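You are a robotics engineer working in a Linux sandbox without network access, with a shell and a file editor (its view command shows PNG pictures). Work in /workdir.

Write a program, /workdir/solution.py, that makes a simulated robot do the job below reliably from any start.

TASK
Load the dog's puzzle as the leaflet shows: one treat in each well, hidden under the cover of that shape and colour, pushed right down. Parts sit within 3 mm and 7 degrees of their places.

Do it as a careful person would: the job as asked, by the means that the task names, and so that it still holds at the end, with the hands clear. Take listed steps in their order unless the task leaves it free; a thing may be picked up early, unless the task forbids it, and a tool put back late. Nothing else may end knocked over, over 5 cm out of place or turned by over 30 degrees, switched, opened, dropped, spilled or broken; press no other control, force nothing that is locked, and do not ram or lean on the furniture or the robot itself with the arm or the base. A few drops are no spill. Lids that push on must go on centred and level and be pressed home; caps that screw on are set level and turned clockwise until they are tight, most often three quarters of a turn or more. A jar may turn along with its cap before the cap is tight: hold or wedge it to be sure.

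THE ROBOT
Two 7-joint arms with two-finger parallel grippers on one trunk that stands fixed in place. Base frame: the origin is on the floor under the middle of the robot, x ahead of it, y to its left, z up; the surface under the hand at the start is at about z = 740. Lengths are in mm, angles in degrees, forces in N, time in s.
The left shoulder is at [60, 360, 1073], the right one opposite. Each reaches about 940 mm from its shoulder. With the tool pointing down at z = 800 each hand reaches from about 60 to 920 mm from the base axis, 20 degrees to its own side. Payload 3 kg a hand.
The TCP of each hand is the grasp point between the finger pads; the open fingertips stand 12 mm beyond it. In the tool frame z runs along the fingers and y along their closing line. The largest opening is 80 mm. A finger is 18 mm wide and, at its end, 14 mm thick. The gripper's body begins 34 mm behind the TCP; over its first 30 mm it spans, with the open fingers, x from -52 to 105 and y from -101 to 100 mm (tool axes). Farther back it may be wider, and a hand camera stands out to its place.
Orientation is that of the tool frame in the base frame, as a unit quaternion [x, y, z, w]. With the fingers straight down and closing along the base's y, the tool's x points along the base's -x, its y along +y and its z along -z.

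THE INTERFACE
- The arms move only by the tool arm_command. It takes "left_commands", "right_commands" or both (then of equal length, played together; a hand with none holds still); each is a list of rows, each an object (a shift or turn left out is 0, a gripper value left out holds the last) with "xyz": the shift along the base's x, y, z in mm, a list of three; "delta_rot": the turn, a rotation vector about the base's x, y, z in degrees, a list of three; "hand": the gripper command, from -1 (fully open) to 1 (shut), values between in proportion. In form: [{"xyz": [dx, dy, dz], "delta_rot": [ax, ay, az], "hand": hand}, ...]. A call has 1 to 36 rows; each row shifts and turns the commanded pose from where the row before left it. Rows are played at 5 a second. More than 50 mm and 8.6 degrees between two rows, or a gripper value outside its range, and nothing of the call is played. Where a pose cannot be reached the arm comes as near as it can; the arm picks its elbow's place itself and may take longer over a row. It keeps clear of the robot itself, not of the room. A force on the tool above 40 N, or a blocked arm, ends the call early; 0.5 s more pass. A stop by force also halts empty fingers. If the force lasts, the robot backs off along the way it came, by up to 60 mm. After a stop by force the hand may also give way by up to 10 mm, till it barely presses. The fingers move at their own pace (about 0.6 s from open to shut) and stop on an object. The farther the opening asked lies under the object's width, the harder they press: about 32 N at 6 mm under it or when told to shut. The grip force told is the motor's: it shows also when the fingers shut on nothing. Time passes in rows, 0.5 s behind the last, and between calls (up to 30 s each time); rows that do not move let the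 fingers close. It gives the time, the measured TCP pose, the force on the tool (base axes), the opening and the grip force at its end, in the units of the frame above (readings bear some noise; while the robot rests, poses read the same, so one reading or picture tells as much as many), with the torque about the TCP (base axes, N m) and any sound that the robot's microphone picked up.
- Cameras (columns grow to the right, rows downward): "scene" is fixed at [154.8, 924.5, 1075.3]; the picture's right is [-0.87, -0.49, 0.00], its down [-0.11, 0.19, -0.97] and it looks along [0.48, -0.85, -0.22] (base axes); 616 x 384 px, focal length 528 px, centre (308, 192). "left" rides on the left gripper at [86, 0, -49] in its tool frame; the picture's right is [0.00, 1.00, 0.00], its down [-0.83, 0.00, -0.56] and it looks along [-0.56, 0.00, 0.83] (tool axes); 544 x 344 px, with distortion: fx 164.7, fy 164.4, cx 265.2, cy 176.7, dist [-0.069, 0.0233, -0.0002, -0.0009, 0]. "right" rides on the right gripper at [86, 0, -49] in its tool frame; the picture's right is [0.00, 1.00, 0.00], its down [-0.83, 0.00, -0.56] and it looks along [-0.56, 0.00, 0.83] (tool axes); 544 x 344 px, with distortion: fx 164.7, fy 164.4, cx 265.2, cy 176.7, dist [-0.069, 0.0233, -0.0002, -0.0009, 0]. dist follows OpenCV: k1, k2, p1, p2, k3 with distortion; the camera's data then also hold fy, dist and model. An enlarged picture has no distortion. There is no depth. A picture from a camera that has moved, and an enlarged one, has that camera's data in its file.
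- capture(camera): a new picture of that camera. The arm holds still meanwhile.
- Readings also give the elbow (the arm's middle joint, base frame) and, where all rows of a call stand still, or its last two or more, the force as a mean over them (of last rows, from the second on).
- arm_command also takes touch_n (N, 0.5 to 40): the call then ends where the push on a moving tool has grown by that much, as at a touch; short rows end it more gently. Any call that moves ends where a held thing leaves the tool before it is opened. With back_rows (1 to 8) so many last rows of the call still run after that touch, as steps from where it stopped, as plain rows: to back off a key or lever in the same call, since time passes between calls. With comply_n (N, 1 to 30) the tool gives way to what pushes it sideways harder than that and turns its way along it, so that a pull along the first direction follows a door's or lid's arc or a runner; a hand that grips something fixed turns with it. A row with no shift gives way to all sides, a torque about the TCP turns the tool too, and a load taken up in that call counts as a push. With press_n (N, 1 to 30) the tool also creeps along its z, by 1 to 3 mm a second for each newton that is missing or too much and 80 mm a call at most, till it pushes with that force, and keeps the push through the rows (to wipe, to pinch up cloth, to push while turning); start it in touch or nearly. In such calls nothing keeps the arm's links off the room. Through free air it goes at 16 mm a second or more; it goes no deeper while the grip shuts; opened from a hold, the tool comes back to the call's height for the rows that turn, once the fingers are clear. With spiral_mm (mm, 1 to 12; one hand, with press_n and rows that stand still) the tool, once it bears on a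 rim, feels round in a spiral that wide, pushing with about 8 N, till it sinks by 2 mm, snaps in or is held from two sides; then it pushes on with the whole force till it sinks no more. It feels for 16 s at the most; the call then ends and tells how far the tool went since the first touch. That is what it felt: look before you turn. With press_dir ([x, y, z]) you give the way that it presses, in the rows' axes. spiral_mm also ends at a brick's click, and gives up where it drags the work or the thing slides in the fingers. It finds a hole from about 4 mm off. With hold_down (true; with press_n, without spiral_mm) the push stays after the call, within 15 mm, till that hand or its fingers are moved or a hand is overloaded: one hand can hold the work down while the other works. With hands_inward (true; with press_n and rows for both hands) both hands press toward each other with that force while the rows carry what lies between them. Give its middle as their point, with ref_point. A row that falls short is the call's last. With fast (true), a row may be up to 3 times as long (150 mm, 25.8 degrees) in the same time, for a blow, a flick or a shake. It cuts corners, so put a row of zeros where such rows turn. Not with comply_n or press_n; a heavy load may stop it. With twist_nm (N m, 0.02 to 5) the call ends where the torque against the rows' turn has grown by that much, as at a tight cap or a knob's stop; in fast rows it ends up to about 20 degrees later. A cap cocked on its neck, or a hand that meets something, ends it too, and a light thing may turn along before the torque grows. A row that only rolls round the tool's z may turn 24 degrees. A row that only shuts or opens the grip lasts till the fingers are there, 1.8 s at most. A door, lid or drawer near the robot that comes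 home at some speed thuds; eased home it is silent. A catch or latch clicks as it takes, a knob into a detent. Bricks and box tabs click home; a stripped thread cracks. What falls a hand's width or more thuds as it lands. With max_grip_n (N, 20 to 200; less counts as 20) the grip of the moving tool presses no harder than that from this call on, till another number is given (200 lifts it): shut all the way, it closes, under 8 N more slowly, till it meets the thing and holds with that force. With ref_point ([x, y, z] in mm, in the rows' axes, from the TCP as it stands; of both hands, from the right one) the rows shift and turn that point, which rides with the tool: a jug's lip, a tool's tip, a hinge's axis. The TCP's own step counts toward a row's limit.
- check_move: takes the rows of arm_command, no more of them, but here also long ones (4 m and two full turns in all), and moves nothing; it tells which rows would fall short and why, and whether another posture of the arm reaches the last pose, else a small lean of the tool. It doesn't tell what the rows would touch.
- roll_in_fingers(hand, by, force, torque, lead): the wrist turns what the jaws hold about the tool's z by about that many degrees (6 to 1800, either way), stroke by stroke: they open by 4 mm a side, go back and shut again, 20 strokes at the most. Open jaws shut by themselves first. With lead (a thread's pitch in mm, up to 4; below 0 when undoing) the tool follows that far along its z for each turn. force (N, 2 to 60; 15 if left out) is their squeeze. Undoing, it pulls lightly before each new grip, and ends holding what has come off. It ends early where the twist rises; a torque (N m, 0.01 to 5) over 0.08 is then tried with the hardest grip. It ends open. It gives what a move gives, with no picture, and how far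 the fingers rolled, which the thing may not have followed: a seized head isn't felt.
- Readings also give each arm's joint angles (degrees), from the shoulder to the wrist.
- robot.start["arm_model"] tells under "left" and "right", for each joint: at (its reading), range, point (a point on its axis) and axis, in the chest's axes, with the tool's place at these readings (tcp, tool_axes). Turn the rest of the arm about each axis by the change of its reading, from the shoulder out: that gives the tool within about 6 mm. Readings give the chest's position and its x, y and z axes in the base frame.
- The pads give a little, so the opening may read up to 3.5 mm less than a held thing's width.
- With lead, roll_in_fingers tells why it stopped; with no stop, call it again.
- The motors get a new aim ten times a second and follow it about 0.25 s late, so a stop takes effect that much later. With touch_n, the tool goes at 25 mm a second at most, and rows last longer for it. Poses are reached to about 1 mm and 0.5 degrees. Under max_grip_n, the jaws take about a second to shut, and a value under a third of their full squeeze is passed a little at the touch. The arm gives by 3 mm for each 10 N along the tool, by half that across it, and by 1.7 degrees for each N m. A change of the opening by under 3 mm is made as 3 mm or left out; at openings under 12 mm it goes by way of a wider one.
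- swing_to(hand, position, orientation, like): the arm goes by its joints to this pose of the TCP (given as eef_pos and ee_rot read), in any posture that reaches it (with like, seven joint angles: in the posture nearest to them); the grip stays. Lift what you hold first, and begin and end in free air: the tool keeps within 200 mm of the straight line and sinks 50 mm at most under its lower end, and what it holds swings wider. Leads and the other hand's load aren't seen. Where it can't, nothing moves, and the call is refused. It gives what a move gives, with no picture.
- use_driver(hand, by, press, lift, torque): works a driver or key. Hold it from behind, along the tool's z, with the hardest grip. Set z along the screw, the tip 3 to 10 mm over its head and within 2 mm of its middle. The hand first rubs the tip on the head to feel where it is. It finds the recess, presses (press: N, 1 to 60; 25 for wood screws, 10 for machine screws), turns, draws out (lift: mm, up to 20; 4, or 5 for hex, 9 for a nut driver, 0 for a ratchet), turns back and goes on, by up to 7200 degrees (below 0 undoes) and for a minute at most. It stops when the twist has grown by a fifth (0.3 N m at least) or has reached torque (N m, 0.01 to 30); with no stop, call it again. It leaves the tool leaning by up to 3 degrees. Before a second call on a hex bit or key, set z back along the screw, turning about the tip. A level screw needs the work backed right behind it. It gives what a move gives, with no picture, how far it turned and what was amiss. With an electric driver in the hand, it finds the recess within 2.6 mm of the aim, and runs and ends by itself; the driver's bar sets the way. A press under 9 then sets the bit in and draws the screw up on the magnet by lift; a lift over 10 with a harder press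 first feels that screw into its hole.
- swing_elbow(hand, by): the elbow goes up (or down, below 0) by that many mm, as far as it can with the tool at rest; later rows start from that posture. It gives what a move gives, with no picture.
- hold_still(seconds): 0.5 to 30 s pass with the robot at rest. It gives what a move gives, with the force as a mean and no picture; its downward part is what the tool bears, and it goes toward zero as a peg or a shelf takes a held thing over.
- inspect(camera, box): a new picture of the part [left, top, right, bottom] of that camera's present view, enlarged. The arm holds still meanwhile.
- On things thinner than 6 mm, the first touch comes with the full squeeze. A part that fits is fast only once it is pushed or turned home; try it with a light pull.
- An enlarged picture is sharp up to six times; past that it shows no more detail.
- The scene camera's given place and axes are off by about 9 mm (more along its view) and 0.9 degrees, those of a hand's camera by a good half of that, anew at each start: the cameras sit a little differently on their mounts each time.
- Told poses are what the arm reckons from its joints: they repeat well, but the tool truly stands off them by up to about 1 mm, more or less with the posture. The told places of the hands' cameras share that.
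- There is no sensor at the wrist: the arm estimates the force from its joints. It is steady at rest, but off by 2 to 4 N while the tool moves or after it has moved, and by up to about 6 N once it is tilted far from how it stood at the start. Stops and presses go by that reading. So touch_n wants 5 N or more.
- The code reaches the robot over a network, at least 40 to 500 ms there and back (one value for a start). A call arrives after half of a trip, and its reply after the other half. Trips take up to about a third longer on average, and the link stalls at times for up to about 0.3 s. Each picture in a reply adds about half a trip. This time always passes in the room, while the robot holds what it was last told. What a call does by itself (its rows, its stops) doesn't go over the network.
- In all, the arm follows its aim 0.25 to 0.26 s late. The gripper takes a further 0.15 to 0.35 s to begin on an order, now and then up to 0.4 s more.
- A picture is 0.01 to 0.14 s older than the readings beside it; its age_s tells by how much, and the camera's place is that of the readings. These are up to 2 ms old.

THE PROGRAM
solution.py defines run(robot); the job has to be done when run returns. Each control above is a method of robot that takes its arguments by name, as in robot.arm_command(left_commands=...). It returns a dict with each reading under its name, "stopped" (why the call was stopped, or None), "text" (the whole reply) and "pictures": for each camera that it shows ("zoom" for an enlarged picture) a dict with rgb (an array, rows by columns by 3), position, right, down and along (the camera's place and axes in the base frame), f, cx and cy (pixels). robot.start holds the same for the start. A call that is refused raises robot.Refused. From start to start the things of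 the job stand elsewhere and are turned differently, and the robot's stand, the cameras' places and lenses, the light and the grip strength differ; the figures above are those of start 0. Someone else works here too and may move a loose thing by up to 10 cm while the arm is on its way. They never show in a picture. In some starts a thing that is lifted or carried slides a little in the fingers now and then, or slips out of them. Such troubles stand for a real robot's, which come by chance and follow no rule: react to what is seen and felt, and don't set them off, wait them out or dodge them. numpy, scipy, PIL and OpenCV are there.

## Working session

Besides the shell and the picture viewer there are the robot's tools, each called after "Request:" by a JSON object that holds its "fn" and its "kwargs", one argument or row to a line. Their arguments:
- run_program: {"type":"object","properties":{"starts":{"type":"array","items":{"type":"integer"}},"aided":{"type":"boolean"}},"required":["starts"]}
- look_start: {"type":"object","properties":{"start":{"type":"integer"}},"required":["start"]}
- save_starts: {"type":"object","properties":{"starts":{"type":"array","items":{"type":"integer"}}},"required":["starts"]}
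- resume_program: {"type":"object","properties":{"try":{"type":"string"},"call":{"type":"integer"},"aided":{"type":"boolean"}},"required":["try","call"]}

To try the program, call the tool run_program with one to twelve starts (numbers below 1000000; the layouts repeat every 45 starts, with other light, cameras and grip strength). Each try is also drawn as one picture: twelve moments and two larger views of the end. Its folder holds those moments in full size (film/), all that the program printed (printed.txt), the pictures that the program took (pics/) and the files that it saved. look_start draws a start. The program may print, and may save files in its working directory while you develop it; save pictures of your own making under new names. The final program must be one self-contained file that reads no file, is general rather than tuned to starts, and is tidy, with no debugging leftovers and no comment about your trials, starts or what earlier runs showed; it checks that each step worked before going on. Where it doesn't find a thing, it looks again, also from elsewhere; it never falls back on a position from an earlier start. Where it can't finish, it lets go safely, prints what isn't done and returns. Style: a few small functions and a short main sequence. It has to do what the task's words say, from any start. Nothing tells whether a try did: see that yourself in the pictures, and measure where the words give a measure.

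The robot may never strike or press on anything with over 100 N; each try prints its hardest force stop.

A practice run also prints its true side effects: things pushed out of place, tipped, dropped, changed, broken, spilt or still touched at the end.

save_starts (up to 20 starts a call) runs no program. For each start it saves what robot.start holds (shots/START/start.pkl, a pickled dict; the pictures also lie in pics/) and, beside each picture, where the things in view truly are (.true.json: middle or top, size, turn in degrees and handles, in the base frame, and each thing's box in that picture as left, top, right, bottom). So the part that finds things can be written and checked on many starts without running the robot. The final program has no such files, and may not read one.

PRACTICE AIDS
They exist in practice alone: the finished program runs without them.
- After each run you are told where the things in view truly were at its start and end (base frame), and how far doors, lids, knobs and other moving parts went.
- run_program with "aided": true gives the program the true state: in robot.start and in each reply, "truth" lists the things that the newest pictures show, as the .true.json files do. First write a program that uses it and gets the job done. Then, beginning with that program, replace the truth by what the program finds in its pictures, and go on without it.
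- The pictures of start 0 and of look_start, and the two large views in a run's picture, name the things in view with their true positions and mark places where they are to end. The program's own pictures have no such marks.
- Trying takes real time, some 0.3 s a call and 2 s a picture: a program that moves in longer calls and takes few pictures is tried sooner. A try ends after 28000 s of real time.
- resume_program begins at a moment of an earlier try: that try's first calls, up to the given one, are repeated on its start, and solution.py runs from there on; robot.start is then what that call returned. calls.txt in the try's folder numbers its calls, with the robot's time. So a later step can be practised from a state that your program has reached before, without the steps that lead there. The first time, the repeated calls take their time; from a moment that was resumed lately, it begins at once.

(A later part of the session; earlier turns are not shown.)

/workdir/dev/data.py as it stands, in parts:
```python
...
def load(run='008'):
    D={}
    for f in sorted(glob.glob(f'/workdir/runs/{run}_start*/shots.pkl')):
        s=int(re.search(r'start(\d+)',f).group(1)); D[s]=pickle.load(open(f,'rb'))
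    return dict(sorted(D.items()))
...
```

```bash
cd /workdir; ls -la . src dev runs; cat src/a_see.py
```

```text
.:
total 36
drwxr-xr-x  8 agent agent 4096 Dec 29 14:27 .
drwxr-xr-x 22 root  root  4096 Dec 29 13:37 ..
drwxr-xr-x  2 agent agent 4096 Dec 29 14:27 dev
drwxr-xr-x  2 agent agent 4096 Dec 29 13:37 pics
drwxr-xr-x 19 agent agent 4096 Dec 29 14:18 runs
drwxr-xr-x 42 agent agent 4096 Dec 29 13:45 shots
-rw-r--r--  1 agent agent 3624 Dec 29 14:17 solution.py
drwxr-xr-x  2 agent agent 4096 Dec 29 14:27 src
drwxr-xr-x  3 agent agent 4096 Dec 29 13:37 start0

dev:
total 1796
drwxr-xr-x 2 agent agent    4096 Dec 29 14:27 .
drwxr-xr-x 8 agent agent    4096 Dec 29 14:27 ..
-rw-r--r-- 1 agent agent    1234 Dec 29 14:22 c2.py
-rw-r--r-- 1 agent agent    8005 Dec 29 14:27 cal.pkl
-rw-r--r-- 1 agent agent    2079 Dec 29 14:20 col.py
-rw-r--r-- 1 agent agent     297 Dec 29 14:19 data.py
-rw-r--r-- 1 agent agent    3986 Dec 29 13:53 fit0.py
-rw-r--r-- 1 agent agent     987 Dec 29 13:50 geo.py
-rw-r--r-- 1 agent agent     539 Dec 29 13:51 layouts.py
-rw-r--r-- 1 agent agent    2381 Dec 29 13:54 lib0.py
-rw-r--r-- 1 agent agent 1779911 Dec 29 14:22 m.png
-rw-r--r-- 1 agent agent     763 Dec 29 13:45 mont.py
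-rw-r--r-- 1 agent agent     898 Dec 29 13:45 summ.py
-rw-r--r-- 1 agent agent    1440 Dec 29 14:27 t_see.py

runs:
total 76
drwxr-xr-x 19 agent agent 4096 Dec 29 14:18 .
drwxr-xr-x  8 agent agent 4096 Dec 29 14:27 ..
drwxr-xr-x  3 agent agent 4096 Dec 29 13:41 002_start1
drwxr-xr-x  4 agent agent 4096 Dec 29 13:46 004_start0
drwxr-xr-x  4 agent agent 4096 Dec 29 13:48 005_start3
drwxr-xr-x  4 agent agent 4096 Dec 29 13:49 006_start3
drwxr-xr-x  4 agent agent 4096 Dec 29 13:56 007_start3
drwxr-xr-x  4 agent agent 4096 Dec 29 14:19 008_start1
drwxr-xr-x  4 agent agent 4096 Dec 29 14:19 008_start10
drwxr-xr-x  4 agent agent 4096 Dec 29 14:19 008_start14
drwxr-xr-x  4 agent agent 4096 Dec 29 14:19 008_start15
drwxr-xr-x  4 agent agent 4096 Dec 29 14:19 008_start20
drwxr-xr-x  4 agent agent 4096 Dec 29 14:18 008_start25
drwxr-xr-x  4 agent agent 4096 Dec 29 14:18 008_start30
drwxr-xr-x  4 agent agent 4096 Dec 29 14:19 008_start34
drwxr-xr-x  4 agent agent 4096 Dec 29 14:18 008_start35
drwxr-xr-x  4 agent agent 4096 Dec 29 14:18 008_start38
drwxr-xr-x  4 agent agent 4096 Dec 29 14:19 008_start5
drwxr-xr-x  4 agent agent 4096 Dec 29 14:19 008_start9

src:
total 24
drwxr-xr-x 2 agent agent  4096 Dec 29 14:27 .
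drwxr-xr-x 8 agent agent  4096 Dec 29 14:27 ..
-rw-r--r-- 1 agent agent 16093 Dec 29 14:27 a_see.py
"""Loads the dog's puzzle: a treat into each well, then each cover onto its well, in the leaflet's order.

Every part has a known shape, so it is measured by fitting its silhouette to the hand cameras' pictures.
Lengths are in mm, angles in degrees, poses are 4 x 4 matrices. An "aim" is a tool pose as
[x, y, z, yaw, lean], where lean tips the fingers about their closing line, away from the camera.
"""
from collections import namedtuple
from itertools import product

import cv2
import numpy as np
from scipy.ndimage import map_coordinates, uniform_filter1d
from scipy.spatial.transform import Rotation

TABLE, TRAY, BOARD, RIM = 740.0, 744.0, 770.0, 779.0
WELLS = {"red": (-96, 41), "blue": (0, 41), "yellow": (96, 41), "purple": (52.5, -41), "green": (-52.5, -41)}
RIM_WIDTH = 6.4
LEAFLET_WIDTH, LEAFLET_HEIGHT, LEAFLET_SLANT = 420, 265, 0.55


# ---------------------------------------------------------------- geometry

def nudge(v):
    """The pose of a shift v[:3] and a rotation vector v[3:]."""
    pose = np.eye(4)
    pose[:3, :3], pose[:3, 3] = cv2.Rodrigues(np.radians(np.asarray(v[3:], float)))[0], v[:3]
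    return pose


def upright(x, y, z, yaw=0.0):
    return nudge([x, y, z, 0, 0, yaw])


def tool_pose(aim):
    return upright(*aim[:4]) @ nudge([0, 0, 0, 0, 180 - aim[4], 0])


def moved(pose, points):
    return np.asarray(points, float) @ pose[:3, :3].T + pose[:3, 3]


def wrap(angle, period=360):
    return (angle + period / 2) % period - period / 2


def yaw_of(pose):
    return np.degrees(np.arctan2(pose[1, 0], pose[0, 0]))


def tilt_of(pose):
    return np.degrees(np.arccos(np.clip(pose[2, 2], -1, 1)))


def apart(a, b):
    return np.linalg.norm(a[:2, 3] - b[:2, 3])


def circle(radius, angles):
    return radius * np.c_[np.cos(np.radians(angles)), np.sin(np.radians(angles))]


def block(xs, ys, zs, step=1000):
    """Points through a box, its corners included."""
    axes = [np.linspace(a, b, int(np.ceil(abs(b - a) / step)) + 1) for a, b in (xs, ys, zs)]
    return np.array(list(product(*axes)), float)


def prism(core, layers):
    """Points round a convex polygon, grown by a radius at each (height, radius) of layers."""
    normals = circle(1, np.arange(2.5, 360, 5))
    corners = core[np.argmax(normals @ core.T, axis=1)]
    return np.vstack([np.c_[corners + radius * normals, np.full(len(normals), z)] for z, radius in layers])


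# ---------------------------------------------------------------- the kit

# colour: direction, half spread and least strength in the log-chroma plane; period: the turn that maps the
# shape onto itself; grips: tool yaws, from the part's own, that put the pads on two opposite faces.
Kind = namedtuple("Kind", "solid rim half colour period grips")


def cover(core, radius, colour, period, grips):
    core = np.array(core, float)
    solid = prism(core, [(-19, radius), (16, radius), (18.1, radius - 0.9), (19, radius - 3)])
    rim = prism(core, [(0, radius + RIM_WIDTH + 0.5), (RIM - BOARD, radius + RIM_WIDTH)])
    return Kind(solid, rim, 19, colour, period, grips)


SQUARE = np.array([[1, 1], [-1, 1], [-1, -1], [1, -1]], float)
ARCH = np.r_[circle(17, np.arange(0, 181, 5)) + [0, 2], [[-17, -19], [17, -19]]]
KINDS = {
    "red": cover([[0, 0]], 21.5, (-1, 14, 0.55), 15, range(0, 360, 15)),
    "blue": cover(17 * SQUARE, 3, (131, 30, 0.33), 90, range(0, 360, 90)),
    "yellow": cover(circle(20.8, np.arange(0, 360, 60)), 3, (-82, 14, 0.45), 60, range(0, 360, 60)),
    "purple": cover(ARCH, 3, (60, 30, 0.33), 360, (90, 270)),
    "green": cover([[8, 0], [-8, 0]], 19.5, (-138, 30, 0.28), 180, (0, 180)),
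    "treat": Kind(prism(7 * SQUARE, [(-9, 0), (-8.4, 1.4), (-7, 2), (7, 2), (8.4, 1.4), (9, 0)]), None, 9,
                  (-28, 13, 0.3), 90, range(0, 360, 90)),
}


def finger_blocks(gap, step=1000):
    """Tip and root of both fingers, in the tool frame."""
    return [block((-10, 10), (side * (gap / 2 + inner), side * (gap / 2 + outer)), zs, step)
            for side in (1, -1) for inner, outer, zs in ((0, 14.5, (-7, 12)), (2, 26, (-36, -12)))]


# ---------------------------------------------------------------- seeing

class Picture:
    """A hand camera's picture, with the camera's and the tool's pose when it was taken."""

    def __init__(self, shot, correction, tool, gap, cast):
        self.shot, self.tool, self.gap, self.cast = shot, tool, gap, cast
        self.rgb = shot["rgb"].astype(np.float32)
        self.told = camera_pose(shot)
        self.correct(correction)
        self.chroma = log_chroma(cv2.GaussianBlur(self.rgb, (0, 0), 0.7)) - cast

    def correct(self, correction):
        self.from_base = np.linalg.inv(self.told @ correction)

    def pixels(self, points):
        return lens(self.shot, moved(self.from_base, points))

    def share(self, name):
        """How much each pixel has the colour of that kind, from 0 to 1."""
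        direction, spread, strength = KINDS[name].colour
        off = np.abs(wrap(np.degrees(np.angle(self.chroma)) - direction))
        return np.clip(2 - 1.5 * off / spread, 0, 1) * np.clip(2 * np.abs(self.chroma) / strength - 1.5, 0, 1)

    def clear(self, solids=()):
        """1 where neither the hand nor one of these convex solids is in the way."""
        mask = np.ones(self.rgb.shape[:2], np.uint8)
        hand = finger_blocks(self.gap) + [block((-20, 20), (-100, 100), (-46, -32), 20)]
        for points in [moved(self.tool, part) for part in hand] + list(solids):
            corners = np.clip(self.pixels(points), -5000, 5000).astype(np.int32)
            cv2.fillConvexPoly(mask, cv2.convexHull(corners), 0)
        return cv2.erode(mask, np.ones((7, 7), np.uint8))

    def spread(self, image, points):
        """The image's values where a grid of points is seen; nan where it isn't."""
        pixels = (self.pixels(points) - 0.5).astype(np.float32)
        image = np.where(self.clear(), image, np.nan).astype(np.float32)
        return cv2.remap(image, pixels, None, cv2.INTER_LINEAR, borderValue=np.nan)


def camera_pose(shot):
    pose = np.eye(4)
    pose[:3] = np.column_stack([shot[key] for key in ("right", "down", "along", "position")])
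    return pose


def lens(shot, points):
    """Pixels of points given in the camera's frame."""
    depth = np.maximum(points[..., 2], 1)
    x, y = points[..., 0] / depth, points[..., 1] / depth
    k1, k2, p1, p2, _ = shot.get("dist", (0, 0, 0, 0, 0))
    r2 = x * x + y * y
    gain = 1 + k1 * r2 + k2 * r2 * r2
    x, y = x * gain + 2 * p1 * x * y + p2 * (r2 + 2 * x * x), y * gain + p1 * (r2 + 2 * y * y) + 2 * p2 * x * y
    return np.stack([shot["cx"] + shot["f"] * x, shot["cy"] + shot.get("fy", shot["f"]) * y], axis=-1)


def log_chroma(rgb):
    red, green, blue = np.moveaxis(np.log(rgb + 8.0), -1, 0)
    return red - green + 1j * (blue - green)


def sample(image, pixels):
    return map_coordinates(image, [pixels[..., 1] - 0.5, pixels[..., 0] - 0.5], order=1)


class Outline:
    """The edges of a colour that lie within reach of a convex solid's silhouette in one picture."""
    SAMPLES = 80

    def __init__(self, picture, share, clear, points, reach):
        self.shot = picture.shot
        self.scale = max(points[:, 2].mean(), 20) / self.shot["f"]
        pixels = lens(self.shot, points)
        hull = cv2.convexHull(pixels.astype(np.float32), returnPoints=False)[:, 0]
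        sides = pixels[np.roll(hull, -1)] - pixels[hull]
        lengths = np.linalg.norm(sides, axis=1)
        ends = np.cumsum(lengths)
        along = (np.arange(self.SAMPLES) + 0.5) / self.SAMPLES * ends[-1]
        i = np.searchsorted(ends, along)
        self.a, self.b, self.t = hull[i], np.roll(hull, -1)[i], (1 - (ends[i] - along) / lengths[i])[:, None]
        self.normals = np.c_[sides[i, 1], -sides[i, 0]] / lengths[i, None]
        spots = self.spots(points)
        self.visible = sample(clear, spots) > 0

        offsets = np.arange(-(span := int(min(reach / self.scale, 60)) + 5), span + 0.1, 0.5)
        rays = spots[:, None] + offsets[:, None] * self.normals[:, None]
        inside = np.where(sample(clear, rays) > 0, sample(share, rays), np.nan)
        means = np.mean([inside[:, k:k + len(offsets) - 5] for k in range(6)], axis=0)
        steps = np.nan_to_num(means[:, :-7] - means[:, 7:])
        best = np.argmax(steps - 0.25 * np.abs(offsets[6:-6]) / span, axis=1)
        self.found = self.visible & (steps[np.arange(self.SAMPLES), best] > 0.4)
        self.edges = self.sharpen(picture.rgb, spots + offsets[best + 6, None] * self.normals)

    def sharpen(self, rgb, edges):
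        """Moves each edge to where its two sides' colours are mixed half and half."""
        rays = edges[:, None] + np.linspace(-3, 3, 13)[:, None] * self.normals[:, None]
        colours = np.stack([sample(rgb[..., c], rays) for c in range(3)], axis=-1)
        inner, outer = colours[:, :2].mean(axis=1, keepdims=True), colours[:, -2:].mean(axis=1, keepdims=True)
        mix = ((colours - outer) * (inner - outer)).sum(-1) / (((inner - outer) ** 2).sum(-1) + 1)
        return edges + 6.5 * (np.clip(mix, 0, 1).mean(axis=1, keepdims=True) - 0.5) * self.normals

    def spots(self, points):
        return lens(self.shot, points[self.a]) * (1 - self.t) + lens(self.shot, points[self.b]) * self.t

    def misses(self, points):
        return (((self.spots(points) - self.edges) * self.normals).sum(axis=1) * self.scale)[self.found]


def solve(views, scene, sigma, reaches):
    """Fits the silhouettes scene(x), one for each (picture, colour, solids in the way) of views.

    Returns x, and for each view the share of its visible outline that matches and the share that is visible.
    """
    x, sigma = np.zeros(len(sigma)), np.array(sigma, float)
    masks = [(picture, picture.share(name), picture.clear(solids)) for picture, name, solids in views]
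    for reach in reaches:
        outlines = [Outline(*mask, points, reach) for mask, points in zip(masks, scene(x))]

        def misses(x):
            return np.concatenate([outline.misses(points) for outline, points in zip(outlines, scene(x))])

        slopes = np.column_stack([(misses(x + 0.01 * unit) - misses(x)) / 0.01 for unit in np.eye(len(x))])
        for _ in range(3):
            errors = misses(x)
            weighted = slopes.T / (1 + (4 * errors / reach) ** 2)
            x = x - np.linalg.solve(weighted @ slopes + np.diag(sigma ** -2), weighted @ errors + x / sigma ** 2)
    matches = [np.sum(np.abs(o.misses(points)) < max(0.8, 1.2 * o.scale)) / max(o.visible.sum(), 12)
               for o, points in zip(outlines, scene(x))]
    return x, np.array(matches), np.array([o.visible.mean() for o in outlines])


def fit(pictures, solids, pose, sigma, reaches, axes=np.eye(4), in_the_way=()):
    """Refines the pose of rigidly joined (colour, points) solids. Returns it with the share that matches."""
    frame = axes.copy()
    frame[:3, 3] = pose[:3, 3]
    local = np.linalg.inv(frame) @ pose
    pairs = list(product(pictures, solids))

    def scene(x):
        return [moved(picture.from_base @ frame @ nudge(x) @ local, points) for picture, (_, points) in pairs]

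    x, matches, visible = solve([(picture, name, in_the_way) for picture, (name, _) in pairs], scene, sigma, reaches)
    return frame @ nudge(x) @ local, (matches @ visible) / max(visible.sum(), 0.3)


def rims():
    return [(name, KINDS[name].rim + [*spot, 0]) for name, spot in WELLS.items()]


def calibrate(pictures, board):
    """Finds the error of a camera's mount from pictures of the board taken at different tool yaws."""
    pairs = list(product(pictures, rims()))

    def scene(x):
        mount, pose = np.linalg.inv(nudge(x[:6])), board @ upright(x[6], x[7], 0, x[8])
        return [moved(mount @ np.linalg.inv(picture.told) @ pose, points) for picture, (_, points) in pairs]

    views = [(picture, name, ()) for picture, (name, _) in pairs]
    x, matches, visible = solve(views, scene, [5, 5, 5, 0.5, 0.5, 0.3, 20, 20, 10], [20, 14, 8, 4, 3, 3])
    return nudge(x[:6]), board @ upright(x[6], x[7], 0, x[8]), (matches @ visible) / max(visible.sum(), 1)


# ---------------------------------------------------------------- searching the table

CELL, CORNER = 3.0, np.array([280.0, -720.0])
GRID = CORNER + CELL * np.stack(np.mgrid[:280, :490], axis=-1)


def level(z):
    return np.dstack([GRID, np.broadcast_to(z, GRID.shape[:2])])


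def cells(points):
    return np.round((points[..., :2] - CORNER) / CELL).astype(int)


def shifted(image, offset):
    """The map whose every cell holds what lies that far from it."""
    return np.roll(image, -np.round(np.asarray(offset) / CELL).astype(int), axis=(0, 1))


def disc_mean(image, outer, inner=0):
    radii = CELL * np.hypot(*np.mgrid[-18:19, -18:19])
    kernel = ((radii <= outer) & (radii >= inner)).astype(np.float32)
    return cv2.filter2D(np.nan_to_num(image).astype(np.float32), -1, kernel / kernel.sum())


def seen_mean(maps):
    return np.nansum(maps, axis=0) / np.maximum(np.isfinite(maps).sum(axis=0), 1)


def peaks(scores, least, spacing):
    """Yields the cells of a map's highest peaks."""
    scores = scores.copy()
    while scores.max() > least:
        cell = np.unravel_index(scores.argmax(), scores.shape)
        yield cell
        scores[np.linalg.norm(GRID - GRID[cell], axis=-1) < spacing] = -1


def spot_board(pictures):
    """The rough pose at which all five wells show their colours, or None."""
    maps = {name: disc_mean(seen_mean([p.spread(p.share(name), level(RIM - 3)) for p in pictures]), 26, 14)
            for name in WELLS}
    yaws = np.arange(0, 360, 3)
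    scores = np.array([sum(shifted(maps[name], moved(upright(0, 0, 0, yaw), [*spot, 0])[:2])
                           for name, spot in WELLS.items()) for yaw in yaws])
    turn, *cell = np.unravel_index(scores.argmax(), scores.shape)
    return upright(*GRID[tuple(cell)], BOARD, yaws[turn]) if scores.max() > 3 else None


def spot_leaflets(pictures):
    """Poses of the leaning leaflets' lower edges, found by their being brighter than what is around them."""
    half = LEAFLET_WIDTH / 2
    pairs = [((4, y, 6), (-9, y, 0)) for y in np.linspace(-half + 10, half - 10, 15)]
    pairs += [((z * LEAFLET_SLANT, side * (half - 6), z), (z * LEAFLET_SLANT, side * (half + 9), z))
              for z in range(10, 160, 20) for side in (1, -1)]
    logs = [np.log(picture.rgb.mean(axis=2) + 8) for picture in pictures]
    maps = {z: np.array([p.spread(log, level(TABLE + z)) for p, log in zip(pictures, logs)])
            for z in {point[2] for pair in pairs for point in pair}}

    def brightness(point, yaw):
        return np.array([shifted(m, moved(upright(0, 0, 0, yaw), point)[:2]) for m in maps[point[2]]])

    yaws = np.arange(-24, 25, 2)
    scores = np.array([np.mean([seen_mean(np.clip((brightness(a, yaw) - brightness(b, yaw)) / 0.15, -1, 1))
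                                for a, b in pairs], axis=0) for yaw in yaws])
    return [upright(*GRID[cell], TABLE, yaws[scores[(slice(None), *cell)].argmax()])
            for cell in peaks(scores.max(axis=0), 0.55, 350)]


def footprints(picture, name, ground):
    """Where a column of a part's height, standing on the ground map, shows that part's colour throughout."""
    share, half = picture.share(name), KINDS[name].half
    return np.min([picture.spread(share, level(ground + half * k)) for k in (0.3, 1, 1.7)], axis=0)


def spot_parts(picture, name, ground):
    """Scores each cell for holding the middle of a part of that kind."""
    prints, half = footprints(picture, name, ground), KINDS[name].half
    return disc_mean(prints, 0.8 * half) - 1.5 * disc_mean(prints, 2.6 * half, 1.9 * half)


def fit_standing(picture, name, x, y, z, in_the_way=()):
    """The best pose of a part that stands near there with its foot at z, whatever its yaw."""
    kind = KINDS[name]
    tries = [fit([picture], [(name, kind.solid)], upright(x, y, z + kind.half, yaw), [10, 10, 0.3, 0.1, 0.1, 20],
                 [12, 8, 5, 3, 2, 1.5], in_the_way=in_the_way) for yaw in range(0, kind.period, 30)]
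    return max(tries, key=lambda found: found[1])
```

```bash
cd /workdir; for f in dev/t_see.py dev/data.py dev/layouts.py dev/lib0.py dev/mont.py solution.py; do echo "=== $f"; cat $f; done; nproc; free -g
```

```text
=== dev/t_see.py
import sys,time; sys.path[:0]=['dev','src']
from data import *; from layouts import layout
from a_see import *
np.set_printoptions(suppress=True,linewidth=200,precision=2)
D=load()
def tool(st,h):
    m=np.eye(4); m[:3,:3]=Rotation.from_quat(st[h+'_ee_rot']).as_matrix(); m[:3,3]=st[h+'_eef_pos']; return m
def pics(H,h):
    cast=log_chroma(pic(H[0])['rgb'][:200].astype(float)); cast=np.median(cast.real)+1j*np.median(cast.imag)
    return [Picture(pic(r),np.eye(4),tool(r['state'],h),r['state'][h+'_finger_gap'],cast) for r in H]
CAL={}
if __name__=='__main__':
  for s,(L,R) in D.items():
    T,tr=layout(s); P={'left':pics(L,'left'),'right':pics(R,'right')}; t0=time.time()
    b=spot_board([P['left'][0],P['right'][0]]); tb=T['puzzle board']
    err=lambda m,t,per=360:np.r_[m[:2,3]-t['centre'][:2],wrap(yaw_of(m)-t['yaw'],per)]
    print(s,'rough',err(b,tb),end=' ')
    for h in P:
        c,b2,q=calibrate(P[h][5:10:2],b); CAL[s,h]=c,b2
        print(h,c[:3,3],Rotation.from_matrix(c[:3,:3]).as_rotvec(degrees=True),err(b2,tb),round(q,2),end=' ')
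        for p in P[h]: p.correct(c)
    print(round(time.time()-t0,1))
    o=''
    for p,k in zip(P['right'][11::2],['red','blue','yellow','green','purple']):
        m,q=fit_standing(p,k,T[k]['centre'][0]+3,T[k]['centre'][1]-3,TABLE); o+=f' {k[0]}{err(m,T[k],KINDS[k].period).round(1)} {q:.2f}'
    print('   ',o,round(time.time()-t0,1))
  pickle.dump(CAL,open('dev/cal.pkl','wb'))
=== dev/data.py
import pickle,glob,re
def load(run='008'):
    D={}
    for f in sorted(glob.glob(f'/workdir/runs/{run}_start*/shots.pkl')):
        s=int(re.search(r'start(\d+)',f).group(1)); D[s]=pickle.load(open(f,'rb'))
    return dict(sorted(D.items()))
def pic(r): return next(iter(r['pictures'].values()))
=== dev/layouts.py
import json,numpy as np
def layout(s):
    T={};tr={}
    for c in ['scene','left','right']:
        for t in json.load(open(f'/workdir/shots/{s}/pics/000_{c}.true.json'))['things']:
            if t['name']=='dog treat': tr[tuple(t['centre'])]=t
            else: T[t['name'].split()[0] if 'cover' in t['name'] else t['name']]=t
    return T,list(tr.values())
W={'red':(-95,42),'blue':(0,42),'yellow':(95,42),'green':(-52,-42),'purple':(52,-42)}
def R2(a): a=np.radians(a); return np.array([[np.cos(a),-np.sin(a)],[np.sin(a),np.cos(a)]])
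=== dev/lib0.py
import numpy as np, pickle
from scipy.spatial.transform import Rotation as Rot
def down(yaw,lean=0):
    return Rot.from_euler('z',yaw,degrees=True)*Rot.from_euler('y',180+lean,degrees=True)
class Arm:
    def __init__(s,robot,name): s.robot=robot; s.name=name; s.last=robot.start; s.shots=[]
    @property
    def pos(s): return np.array(s.last[s.name+'_eef_pos'])
    @property
    def rot(s): return Rot.from_quat(s.last[s.name+'_ee_rot'])
    def rows(s,pos,rot,hand=None,step=45):
        d=np.array(pos,float)-s.pos; r=(rot*s.rot.inv()).as_rotvec(degrees=True)
        n=int(max(1,np.ceil(np.linalg.norm(d)/step),np.ceil(np.linalg.norm(r)/8)))
        row={'xyz':(d/n).tolist(),'delta_rot':(r/n).tolist()}
        if hand is not None: row['hand']=hand
        return [row]*n
    def cmd(s,rows,**k):
        s.last=s.robot.arm_command(**{s.name+'_commands':rows},**k); return s.last
    def go(s,pos,yaw,hand=None,step=45,lean=0,**k):
        r=s.cmd(s.rows(pos,down(yaw,lean),hand,step),**k)
        print(s.name,'go',np.round(pos,1),yaw,'->',s.pos,(s.rot*down(yaw,lean).inv()).as_rotvec(degrees=True).round(2),r['stopped'],r[s.name+'_ft_force'],r[s.name+'_finger_gap'],r[s.name+'_gripper_force'],r[s.name+'_joint angles'])
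        return r
    def full(s):
        r=s.robot.capture(camera=s.name); r['state']=s.last; s.pic=r['pictures'][s.name]; s.shots.append(r); return s.pic
    def project(s,P):
        p=s.pic; d=np.atleast_2d(P)-p['position']
        x=d@p['right']/(d@p['along']); y=d@p['down']/(d@p['along']); k=p['dist']; r2=x*x+y*y; g=1+k[0]*r2+k[1]*r2*r2
        return np.c_[p['cx']+p['f']*x*g,p['cy']+p['fy']*y*g]
    def zoom(s,c,r):
        P=np.array([[c[0]+r*np.cos(a),c[1]+r*np.sin(a),c[2]] for a in np.arange(0,6.28,.3)])
        uv=s.project(P); lo=np.maximum(uv.min(0),0); hi=np.minimum(uv.max(0),[544,344])
        r=s.robot.inspect(camera=s.name,box=[int(lo[0]),int(lo[1]),int(hi[0]),int(hi[1])]); r['state']=s.last; s.shots.append(r); return r['pictures']['zoom']
def scene_zoom(robot,c,r):
    p=robot.start['pictures']['scene']; d=np.array(c)-p['position']; z=d@p['along']
    u=p['cx']+p['f']*(d@p['right'])/z; v=p['cy']+p['f']*(d@p['down'])/z; h=r*p['f']/z
    return robot.inspect(camera='scene',box=[int(max(0,u-h)),int(max(0,v-h)),int(min(616,u+h)),int(min(384,v+h))])
def truth(r,name): return [t for t in r['truth'] if name in t['name']]
=== dev/mont.py
import sys,cv2,numpy as np
def mont(files,out,cols=3,scale=1.0,labels=None):
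    ims=[cv2.imread(f) if isinstance(f,str) else f for f in files]
    h=max(i.shape[0] for i in ims); w=max(i.shape[1] for i in ims)
    rows=(len(ims)+cols-1)//cols
    M=np.zeros((rows*h,cols*w,3),np.uint8)
    for k,i in enumerate(ims):
        M[k//cols*h:k//cols*h+i.shape[0],k%cols*w:k%cols*w+i.shape[1]]=i
        if labels: cv2.putText(M,str(labels[k]),(k%cols*w+3,k//cols*h+15),0,0.5,(0,255,255),1)
    if scale!=1: M=cv2.resize(M,None,fx=scale,fy=scale,interpolation=cv2.INTER_AREA if scale<1 else cv2.INTER_CUBIC)
    cv2.imwrite(out,M)
if __name__=='__main__':
    mont(sys.argv[4:],sys.argv[1],int(sys.argv[2]),float(sys.argv[3]),[f.split('/')[-1] for f in sys.argv[4:]])
=== solution.py
import numpy as np, pickle
from scipy.spatial.transform import Rotation as Rot
def down(yaw,lean=0):
    return Rot.from_euler('z',yaw,degrees=True)*Rot.from_euler('y',180+lean,degrees=True)
class Arm:
    def __init__(s,robot,name): s.robot=robot; s.name=name; s.last=robot.start; s.shots=[]
    @property
    def pos(s): return np.array(s.last[s.name+'_eef_pos'])
    @property
    def rot(s): return Rot.from_quat(s.last[s.name+'_ee_rot'])
    def rows(s,pos,rot,hand=None,step=45):
        d=np.array(pos,float)-s.pos; r=(rot*s.rot.inv()).as_rotvec(degrees=True)
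        n=int(max(1,np.ceil(np.linalg.norm(d)/step),np.ceil(np.linalg.norm(r)/8)))
        row={'xyz':(d/n).tolist(),'delta_rot':(r/n).tolist()}
        if hand is not None: row['hand']=hand
        return [row]*n
    def cmd(s,rows,**k):
        s.last=s.robot.arm_command(**{s.name+'_commands':rows},**k); return s.last
    def go(s,pos,yaw,hand=None,step=45,lean=0,**k):
        r=s.cmd(s.rows(pos,down(yaw,lean),hand,step),**k)
        print(s.name,'go',np.round(pos,1),yaw,'->',s.pos,(s.rot*down(yaw,lean).inv()).as_rotvec(degrees=True).round(2),r['stopped'],r[s.name+'_ft_force'],r[s.name+'_finger_gap'],r[s.name+'_gripper_force'],r[s.name+'_joint angles'])
        return r
    def full(s):
        r=s.robot.capture(camera=s.name); r['state']=s.last; s.pic=r['pictures'][s.name]; s.shots.append(r); return s.pic
    def project(s,P):
        p=s.pic; d=np.atleast_2d(P)-p['position']
        x=d@p['right']/(d@p['along']); y=d@p['down']/(d@p['along']); k=p['dist']; r2=x*x+y*y; g=1+k[0]*r2+k[1]*r2*r2
        return np.c_[p['cx']+p['f']*x*g,p['cy']+p['fy']*y*g]
    def zoom(s,c,r):
        P=np.array([[c[0]+r*np.cos(a),c[1]+r*np.sin(a),c[2]] for a in np.arange(0,6.28,.3)])
        uv=s.project(P); lo=np.maximum(uv.min(0),0); hi=np.minimum(uv.max(0),[544,344])
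        r=s.robot.inspect(camera=s.name,box=[int(lo[0]),int(lo[1]),int(hi[0]),int(hi[1])]); r['state']=s.last; s.shots.append(r); return r['pictures']['zoom']
def scene_zoom(robot,c,r):
    p=robot.start['pictures']['scene']; d=np.array(c)-p['position']; z=d@p['along']
    u=p['cx']+p['f']*(d@p['right'])/z; v=p['cy']+p['f']*(d@p['down'])/z; h=r*p['f']/z
    return robot.inspect(camera='scene',box=[int(max(0,u-h)),int(max(0,v-h)),int(min(616,u+h)),int(min(384,v+h))])
def truth(r,name): return [t for t in r['truth'] if name in t['name']]
def run(robot):
    L=Arm(robot,'left'); R=Arm(robot,'right')
    b=truth(robot.start,'puzzle board')[0]; c=np.array(b['centre'])
    for A,O,sg in [(L,R,1),(R,L,-1)]:
        O.go([380,-sg*520,1050],0)
        y=230 if sg>0 else -130
        for p in [(560,y,1050),(560,y-45,1050),(560,y+45,1050),(530,y,1010)]:
            A.go(p,0); A.full()
        if sg>0:
            for p,yaw in [((c[0]+20,c[1],950),0),((c[0],c[1]+20,950),70),((c[0],c[1]-20,950),-70)]:
                A.go(p,yaw); A.full(); A.zoom([*c[:2],775],135)
            A.go([500,300,1000],0)
            for t in truth(robot.start,'dog treat')[:2]:
                p=np.array(t['centre']); A.go([p[0],p[1],840],0,hand=0); A.full(); A.zoom(p,40)
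            A.go([500,300,1000],0)
        else:
            for p,yaw in [((c[0]-40,c[1]-60,950),0),((c[0]-40,c[1]-100,950),70),((c[0]-60,c[1]-100,950),140)]:
                A.go(p,yaw); A.full(); A.zoom([*c[:2],775],135)
            A.go([500,-100,950],0)
            for k in ['red round','blue','yellow','green','purple']:
                t=truth(robot.start,k)[0]; p=np.array(t['centre'])
                A.go([min(p[0]-10,700),p[1],860],0); A.full(); A.zoom(p,50)
    pickle.dump((L.shots,R.shots),open('shots.pkl','wb'))
2
               total        used        free      shared  buff/cache   available
Mem:               3           0           3           0           0           3
Swap:              0           0           0
```

View /workdir/start0/pics/000_scene.png

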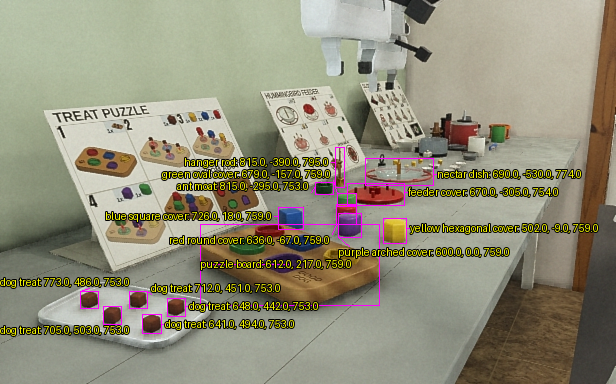

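```bash
cd /workdir; python3 - <<'E'
import pickle,json
s=pickle.load(open('shots/0/start.pkl','rb'))
for k,v in s.items():
    if k=='pictures': print(k,{a:{b:(c if b!='rgb' else c.shape) for b,c in w.items()} for a,w in v.items()})
    else: print(k,repr(v)[:1500])
E
ls runs/007_start3 runs/007_start3/pics | head -70; cat shots/0/pics/000_scene.true.json | head -c 3000
```

```text
stopped None
text 'clock: 0.0\nleft_eef_pos: [465.8, 270.3, 1074.7]\nleft_ee_rot: [-0.002, 1.0, 0.001, 0.0]\nleft_ft_force: [0.0, 0.0, 0.0]\nleft_wrist_torque: [0.0, 0.0, 0.0]\nleft_finger_gap: 80.0\nleft_gripper_force: 0.1\nleft_joint angles: [4.8, -23.2, 7.2, 142.1, 3.1, 61.1, 10.2]\nleft_elbow: [9.9, 354.0, 1395.9]\nright_eef_pos: [613.2, -199.3, 1030.7]\nright_ee_rot: [0.0, 1.0, 0.0, 0.0]\nright_ft_force: [0.0, 0.0, 0.0]\nright_wrist_torque: [0.0, 0.0, 0.0]\nright_finger_gap: 80.0\nright_gripper_force: 0.0\nright_joint angles: [10.6, 7.1, 5.7, 115.8, -0.8, 57.2, 16.7]\nright_elbow: [177.1, -330.0, 1376.2]\nchest position: [0.1, -0.0, 1073.0]\nchest axes: [[1.0, 0.0004, 0.0], [-0.0004, 1.0, 0.0], [0.0, 0.0, 1.0]]'
clock 0.0
left_eef_pos [465.8, 270.3, 1074.7]
left_ee_rot [-0.002, 1.0, 0.001, 0.0]
left_ft_force [0.0, 0.0, 0.0]
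left_wrist_torque [0.0, 0.0, 0.0]
left_finger_gap 80.0
left_gripper_force 0.1
left_joint angles [4.8, -23.2, 7.2, 142.1, 3.1, 61.1, 10.2]
left_elbow [9.9, 354.0, 1395.9]
right_eef_pos [613.2, -199.3, 1030.7]
right_ee_rot [0.0, 1.0, 0.0, 0.0]
right_ft_force [0.0, 0.0, 0.0]
right_wrist_torque [0.0, 0.0, 0.0]
right_finger_gap 80.0
right_gripper_force 0.0
right_joint angles [10.6, 7.1, 5.7, 115.8, -0.8, 57.2, 16.7]
right_elbow [177.1, -330.0, 1376.2]
chest position [0.1, -0.0, 1073.0]
chest axes [[1.0, 0.0004, 0.0], [-0.0004, 1.0, 0.0], [0.0, 0.0, 1.0]]
pictures {'scene': {'position': array([ 154.8,  924.5, 1075.3]), 'right': array([-0.8695, -0.494 ,  0.    ]), 'down': array([-0.1101,  0.1939, -0.9748]), 'along': array([ 0.4815, -0.8476, -0.223 ]), 'f': 527.5, 'cx': 308.0, 'cy': 192.0, 'age_s': 0.095, 'rgb': (384, 616, 3)}, 'right': {'position': array([ 526.8, -199. , 1078.9]), 'right': array([-2.e-04,  1.e+00,  0.e+00]), 'down': array([8.274e-01, 2.000e-04, 5.616e-01]), 'along': array([ 5.616e-01,  1.000e-04, -8.274e-01]), 'f': 164.7, 'cx': 265.2, 'cy': 176.7, 'fy': 164.4, 'dist': array([-0.069 ,  0.0233, -0.0002, -0.0009,  0.    ]), 'model': 'radial', 'age_s': 0.096, 'rgb': (344, 544, 3)}, 'left': {'position': array([ 380.5,  269.2, 1123.7]), 'right': array([-0.0031,  1.    ,  0.0021]), 'down': array([0.8271, 0.0013, 0.5619]), 'along': array([ 0.5619,  0.0035, -0.8271]), 'f': 164.7, 'cx': 265.2, 'cy': 176.7, 'fy': 164.4, 'dist': array([-0.069 ,  0.0233, -0.0002, -0.0009,  0.    ]), 'model': 'radial', 'age_s': 0.11, 'rgb': (344, 544, 3)}}
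arm_model {'left': {'at': [4.84, -23.23, 7.18, 142.06, 3.1, 61.08, 10.16], 'range': [[-164.0, 164.0], [-99.0, 99.0], [-164.0, 164.0], [6.0, 174.0], [-164.0, 164.0], [-33.0, 179.0], [-209.0, 119.0]], 'point': [[60.0, 360.0, 0.0], [60.0, 360.0, 0.0], [-64.2, 370.5, 290.4], [9.9, 353.9, 322.7], [379.4, 284.8, 208.8], [379.4, 284.8, 208.8], [466.0, 269.9, 101.7]], 'axis': [[0.0, 0.0, -1.0], [0.0843, 0.9964, 0.0], [0.393, -0.0333, -0.9189], [0.1981, 0.9789, 0.0493], [-0.862, 0.1501, 0.4842], [0.1726, 0.985, 0.002], [0.0003, -0.002, 1.0]], 'slides': [False, False, False, False, False, False, False], 'tcp': [466.0, 270.1, 1.7], 'tool_axes': [[-1.0, -0.0039, 0.0003], [-0.0039, 1.0, 0.002], [-0.0003, 0.002, -1.0]]}, 'right': {'at': [10.65, 7.09, 5.69, 115.78, -0.83, 57.18, 16.72], 'range': [[-164.0, 164.0], [-99.0, 99.0], [-164.0, 164.0], [6.0, 174.0], [-164.0, 164.0], [-33.0, 179.0], [-209.0, 119.0]], 'point': [[60.0, -360.0, 0.0], [60.0, -360.0, 0.0], [98.3, -352.8, 313.6], [176.9, -329.7, 303.5], [529.0, -225.0, 164.6], [529.0, -225.0, 164.6], [613.3, -199.6, 57.6]], 'axis': [[0.0, 0.0, 1.0], [-0.1848, 0.9828, 0.0], [0.1213, 0.0228, 0.9924], [-0.2806, 0.9598, 0.0122], [0.8046, 0.2421, -0.5422], [-0.2881, 0.9576, 0.0001], [-0.0002, 0.0001, -1.0]], 'slides': [False, False, False, False, False, False, False], 'tcp': [613.3, -199.6, -42.4], 'tool_axes': [[-1.0, -0.0005, 0.0002], [-0.0005, 1.0, 0.0001], [-0.0002, 0.0001, -1.0]]}}
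runs/007_start3:
calls.txt
film
film.png
pics
printed.txt
shots.pkl
solution.py

runs/007_start3/pics:
000_left.json
000_left.png
000_right.json
000_right.png
000_scene.json
000_scene.png
003_zoom.json
003_zoom.png
006_zoom.json
006_zoom.png
008_zoom.json
008_zoom.png
013_left.json
013_left.png
014_zoom.json
014_zoom.png
015_zoom.json
015_zoom.png
017_left.json
017_left.png
018_zoom.json
018_zoom.png
021_left.json
021_left.png
022_zoom.json
022_zoom.png
024_left.json
024_left.png
025_zoom.json
025_zoom.png
027_left.json
027_left.png
028_zoom.json
028_zoom.png
029_zoom.json
029_zoom.png
031_zoom.json
031_zoom.png
034_left.json
034_left.png
035_zoom.json
035_zoom.png
041_right.json
041_right.png
042_zoom.json
042_zoom.png
043_zoom.json
043_zoom.png
047_right.json
047_right.png
048_zoom.json
048_zoom.png
050_right.json
050_right.png
051_zoom.json
051_zoom.png
054_right.json
054_right.png
055_zoom.json
055_zoom.png
{"time_s": 0.0, "things": [{"name": "puzzle board", "centre": [612.0, 217.0, 759.0], "size": [300.0, 190.0, 39.0], "yaw": 162.0, "tilt": 0, "foot_top_z": [740.0, 779.0], "box": [200, 224, 379, 305]}, {"name": "dog treat", "centre": [641.0, 494.0, 753.0], "size": [18.0, 18.0, 18.0], "yaw": -92.0, "tilt": 0, "foot_top_z": [744.0, 762.0], "box": [142, 314, 161, 333]}, {"name": "red round cover", "centre": [636.0, -67.0, 759.0], "size": [43.0, 43.0, 38.0], "yaw": -1.0, "tilt": 0, "foot_top_z": [740.0, 778.0], "box": [336, 204, 356, 224]}, {"name": "dog treat", "centre": [648.0, 442.0, 753.0], "size": [18.0, 18.0, 18.0], "yaw": -89.0, "tilt": 0, "foot_top_z": [744.0, 762.0], "box": [167, 298, 185, 316]}, {"name": "blue square cover", "centre": [726.0, 18.0, 759.0], "size": [40.0, 40.0, 38.0], "yaw": 60.0, "tilt": 0, "foot_top_z": [740.0, 778.0], "box": [278, 207, 303,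 229]}, {"name": "dog treat", "centre": [705.0, 503.0, 753.0], "size": [18.0, 18.0, 18.0], "yaw": -75.0, "tilt": 0, "foot_top_z": [744.0, 762.0], "box": [103, 306, 121, 324]}, {"name": "yellow hexagonal cover", "centre": [502.0, -9.0, 759.0], "size": [48.0, 42.0, 38.0], "yaw": 42.0, "tilt": 0, "foot_top_z": [740.0, 778.0], "box": [383, 218, 406, 243]}, {"name": "dog treat", "centre": [712.0, 451.0, 753.0], "size": [18.0, 18.0, 18.0], "yaw": -80.0, "tilt": 0, "foot_top_z": [744.0, 762.0], "box": [129, 291, 147, 308]}, {"name": "green oval cover", "centre": [679.0, -157.0, 759.0], "size": [55.0, 39.0, 38.0], "yaw": 91.0, "tilt": 0, "foot_top_z": [740.0, 778.0], "box": [337, 193, 356, 206]}, {"name": "dog treat", "centre": [773.0, 486.0, 753.0], "size": [18.0, 18.0, 18.0], "yaw": -92.0, "tilt": 0, "foot_top_z": [744.0, 762.0], "box": [80, 291, 98, 308]}, {"name": "purple arched cover", "centre": [600.0, 0.0, 759.0], "size": [40.0, 44.0, 38.0], "yaw": -2.0, "tilt": 0, "foot_top_z": [740.0, 778.0], "box": [338, 213, 361, 237]}, {"name": "feeder cover", "centre": [670.0, -305.0, 754.0], "size": [149.0, 149.0, 29.0], "yaw": -90.0, "tilt": 0, "foot_top_z": [740.0, 769.0], "box": [347, 183, 404, 205]}, {"name": "ant moat", "centre": [815.0, -295.0, 753.0], "size": [50.0, 50.0, 26.0], "yaw": -90.0, "tilt": 0, "foot_top_z": [740.0, 766.0], "box": [315, 182, 333, 194]}, {"name": "hanger rod", "centre": [815.0, -390.0, 795.0], "size": [27.0, 26.0, 110.0], "yaw": 90.0, "tilt": 0, "foot_top_z": [740.0, 850.0], "box": [335, 147, 344, 187]}, {"name": "nectar dish", "centre": [690.0, -530.0, 774.0], "size": [200.0, 200.0, 68.0], "yaw": -90.0, "tilt": 0, "foot_top_z": [740.0, 808.0], "box": [365, 158, 433, 185]}]}
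```

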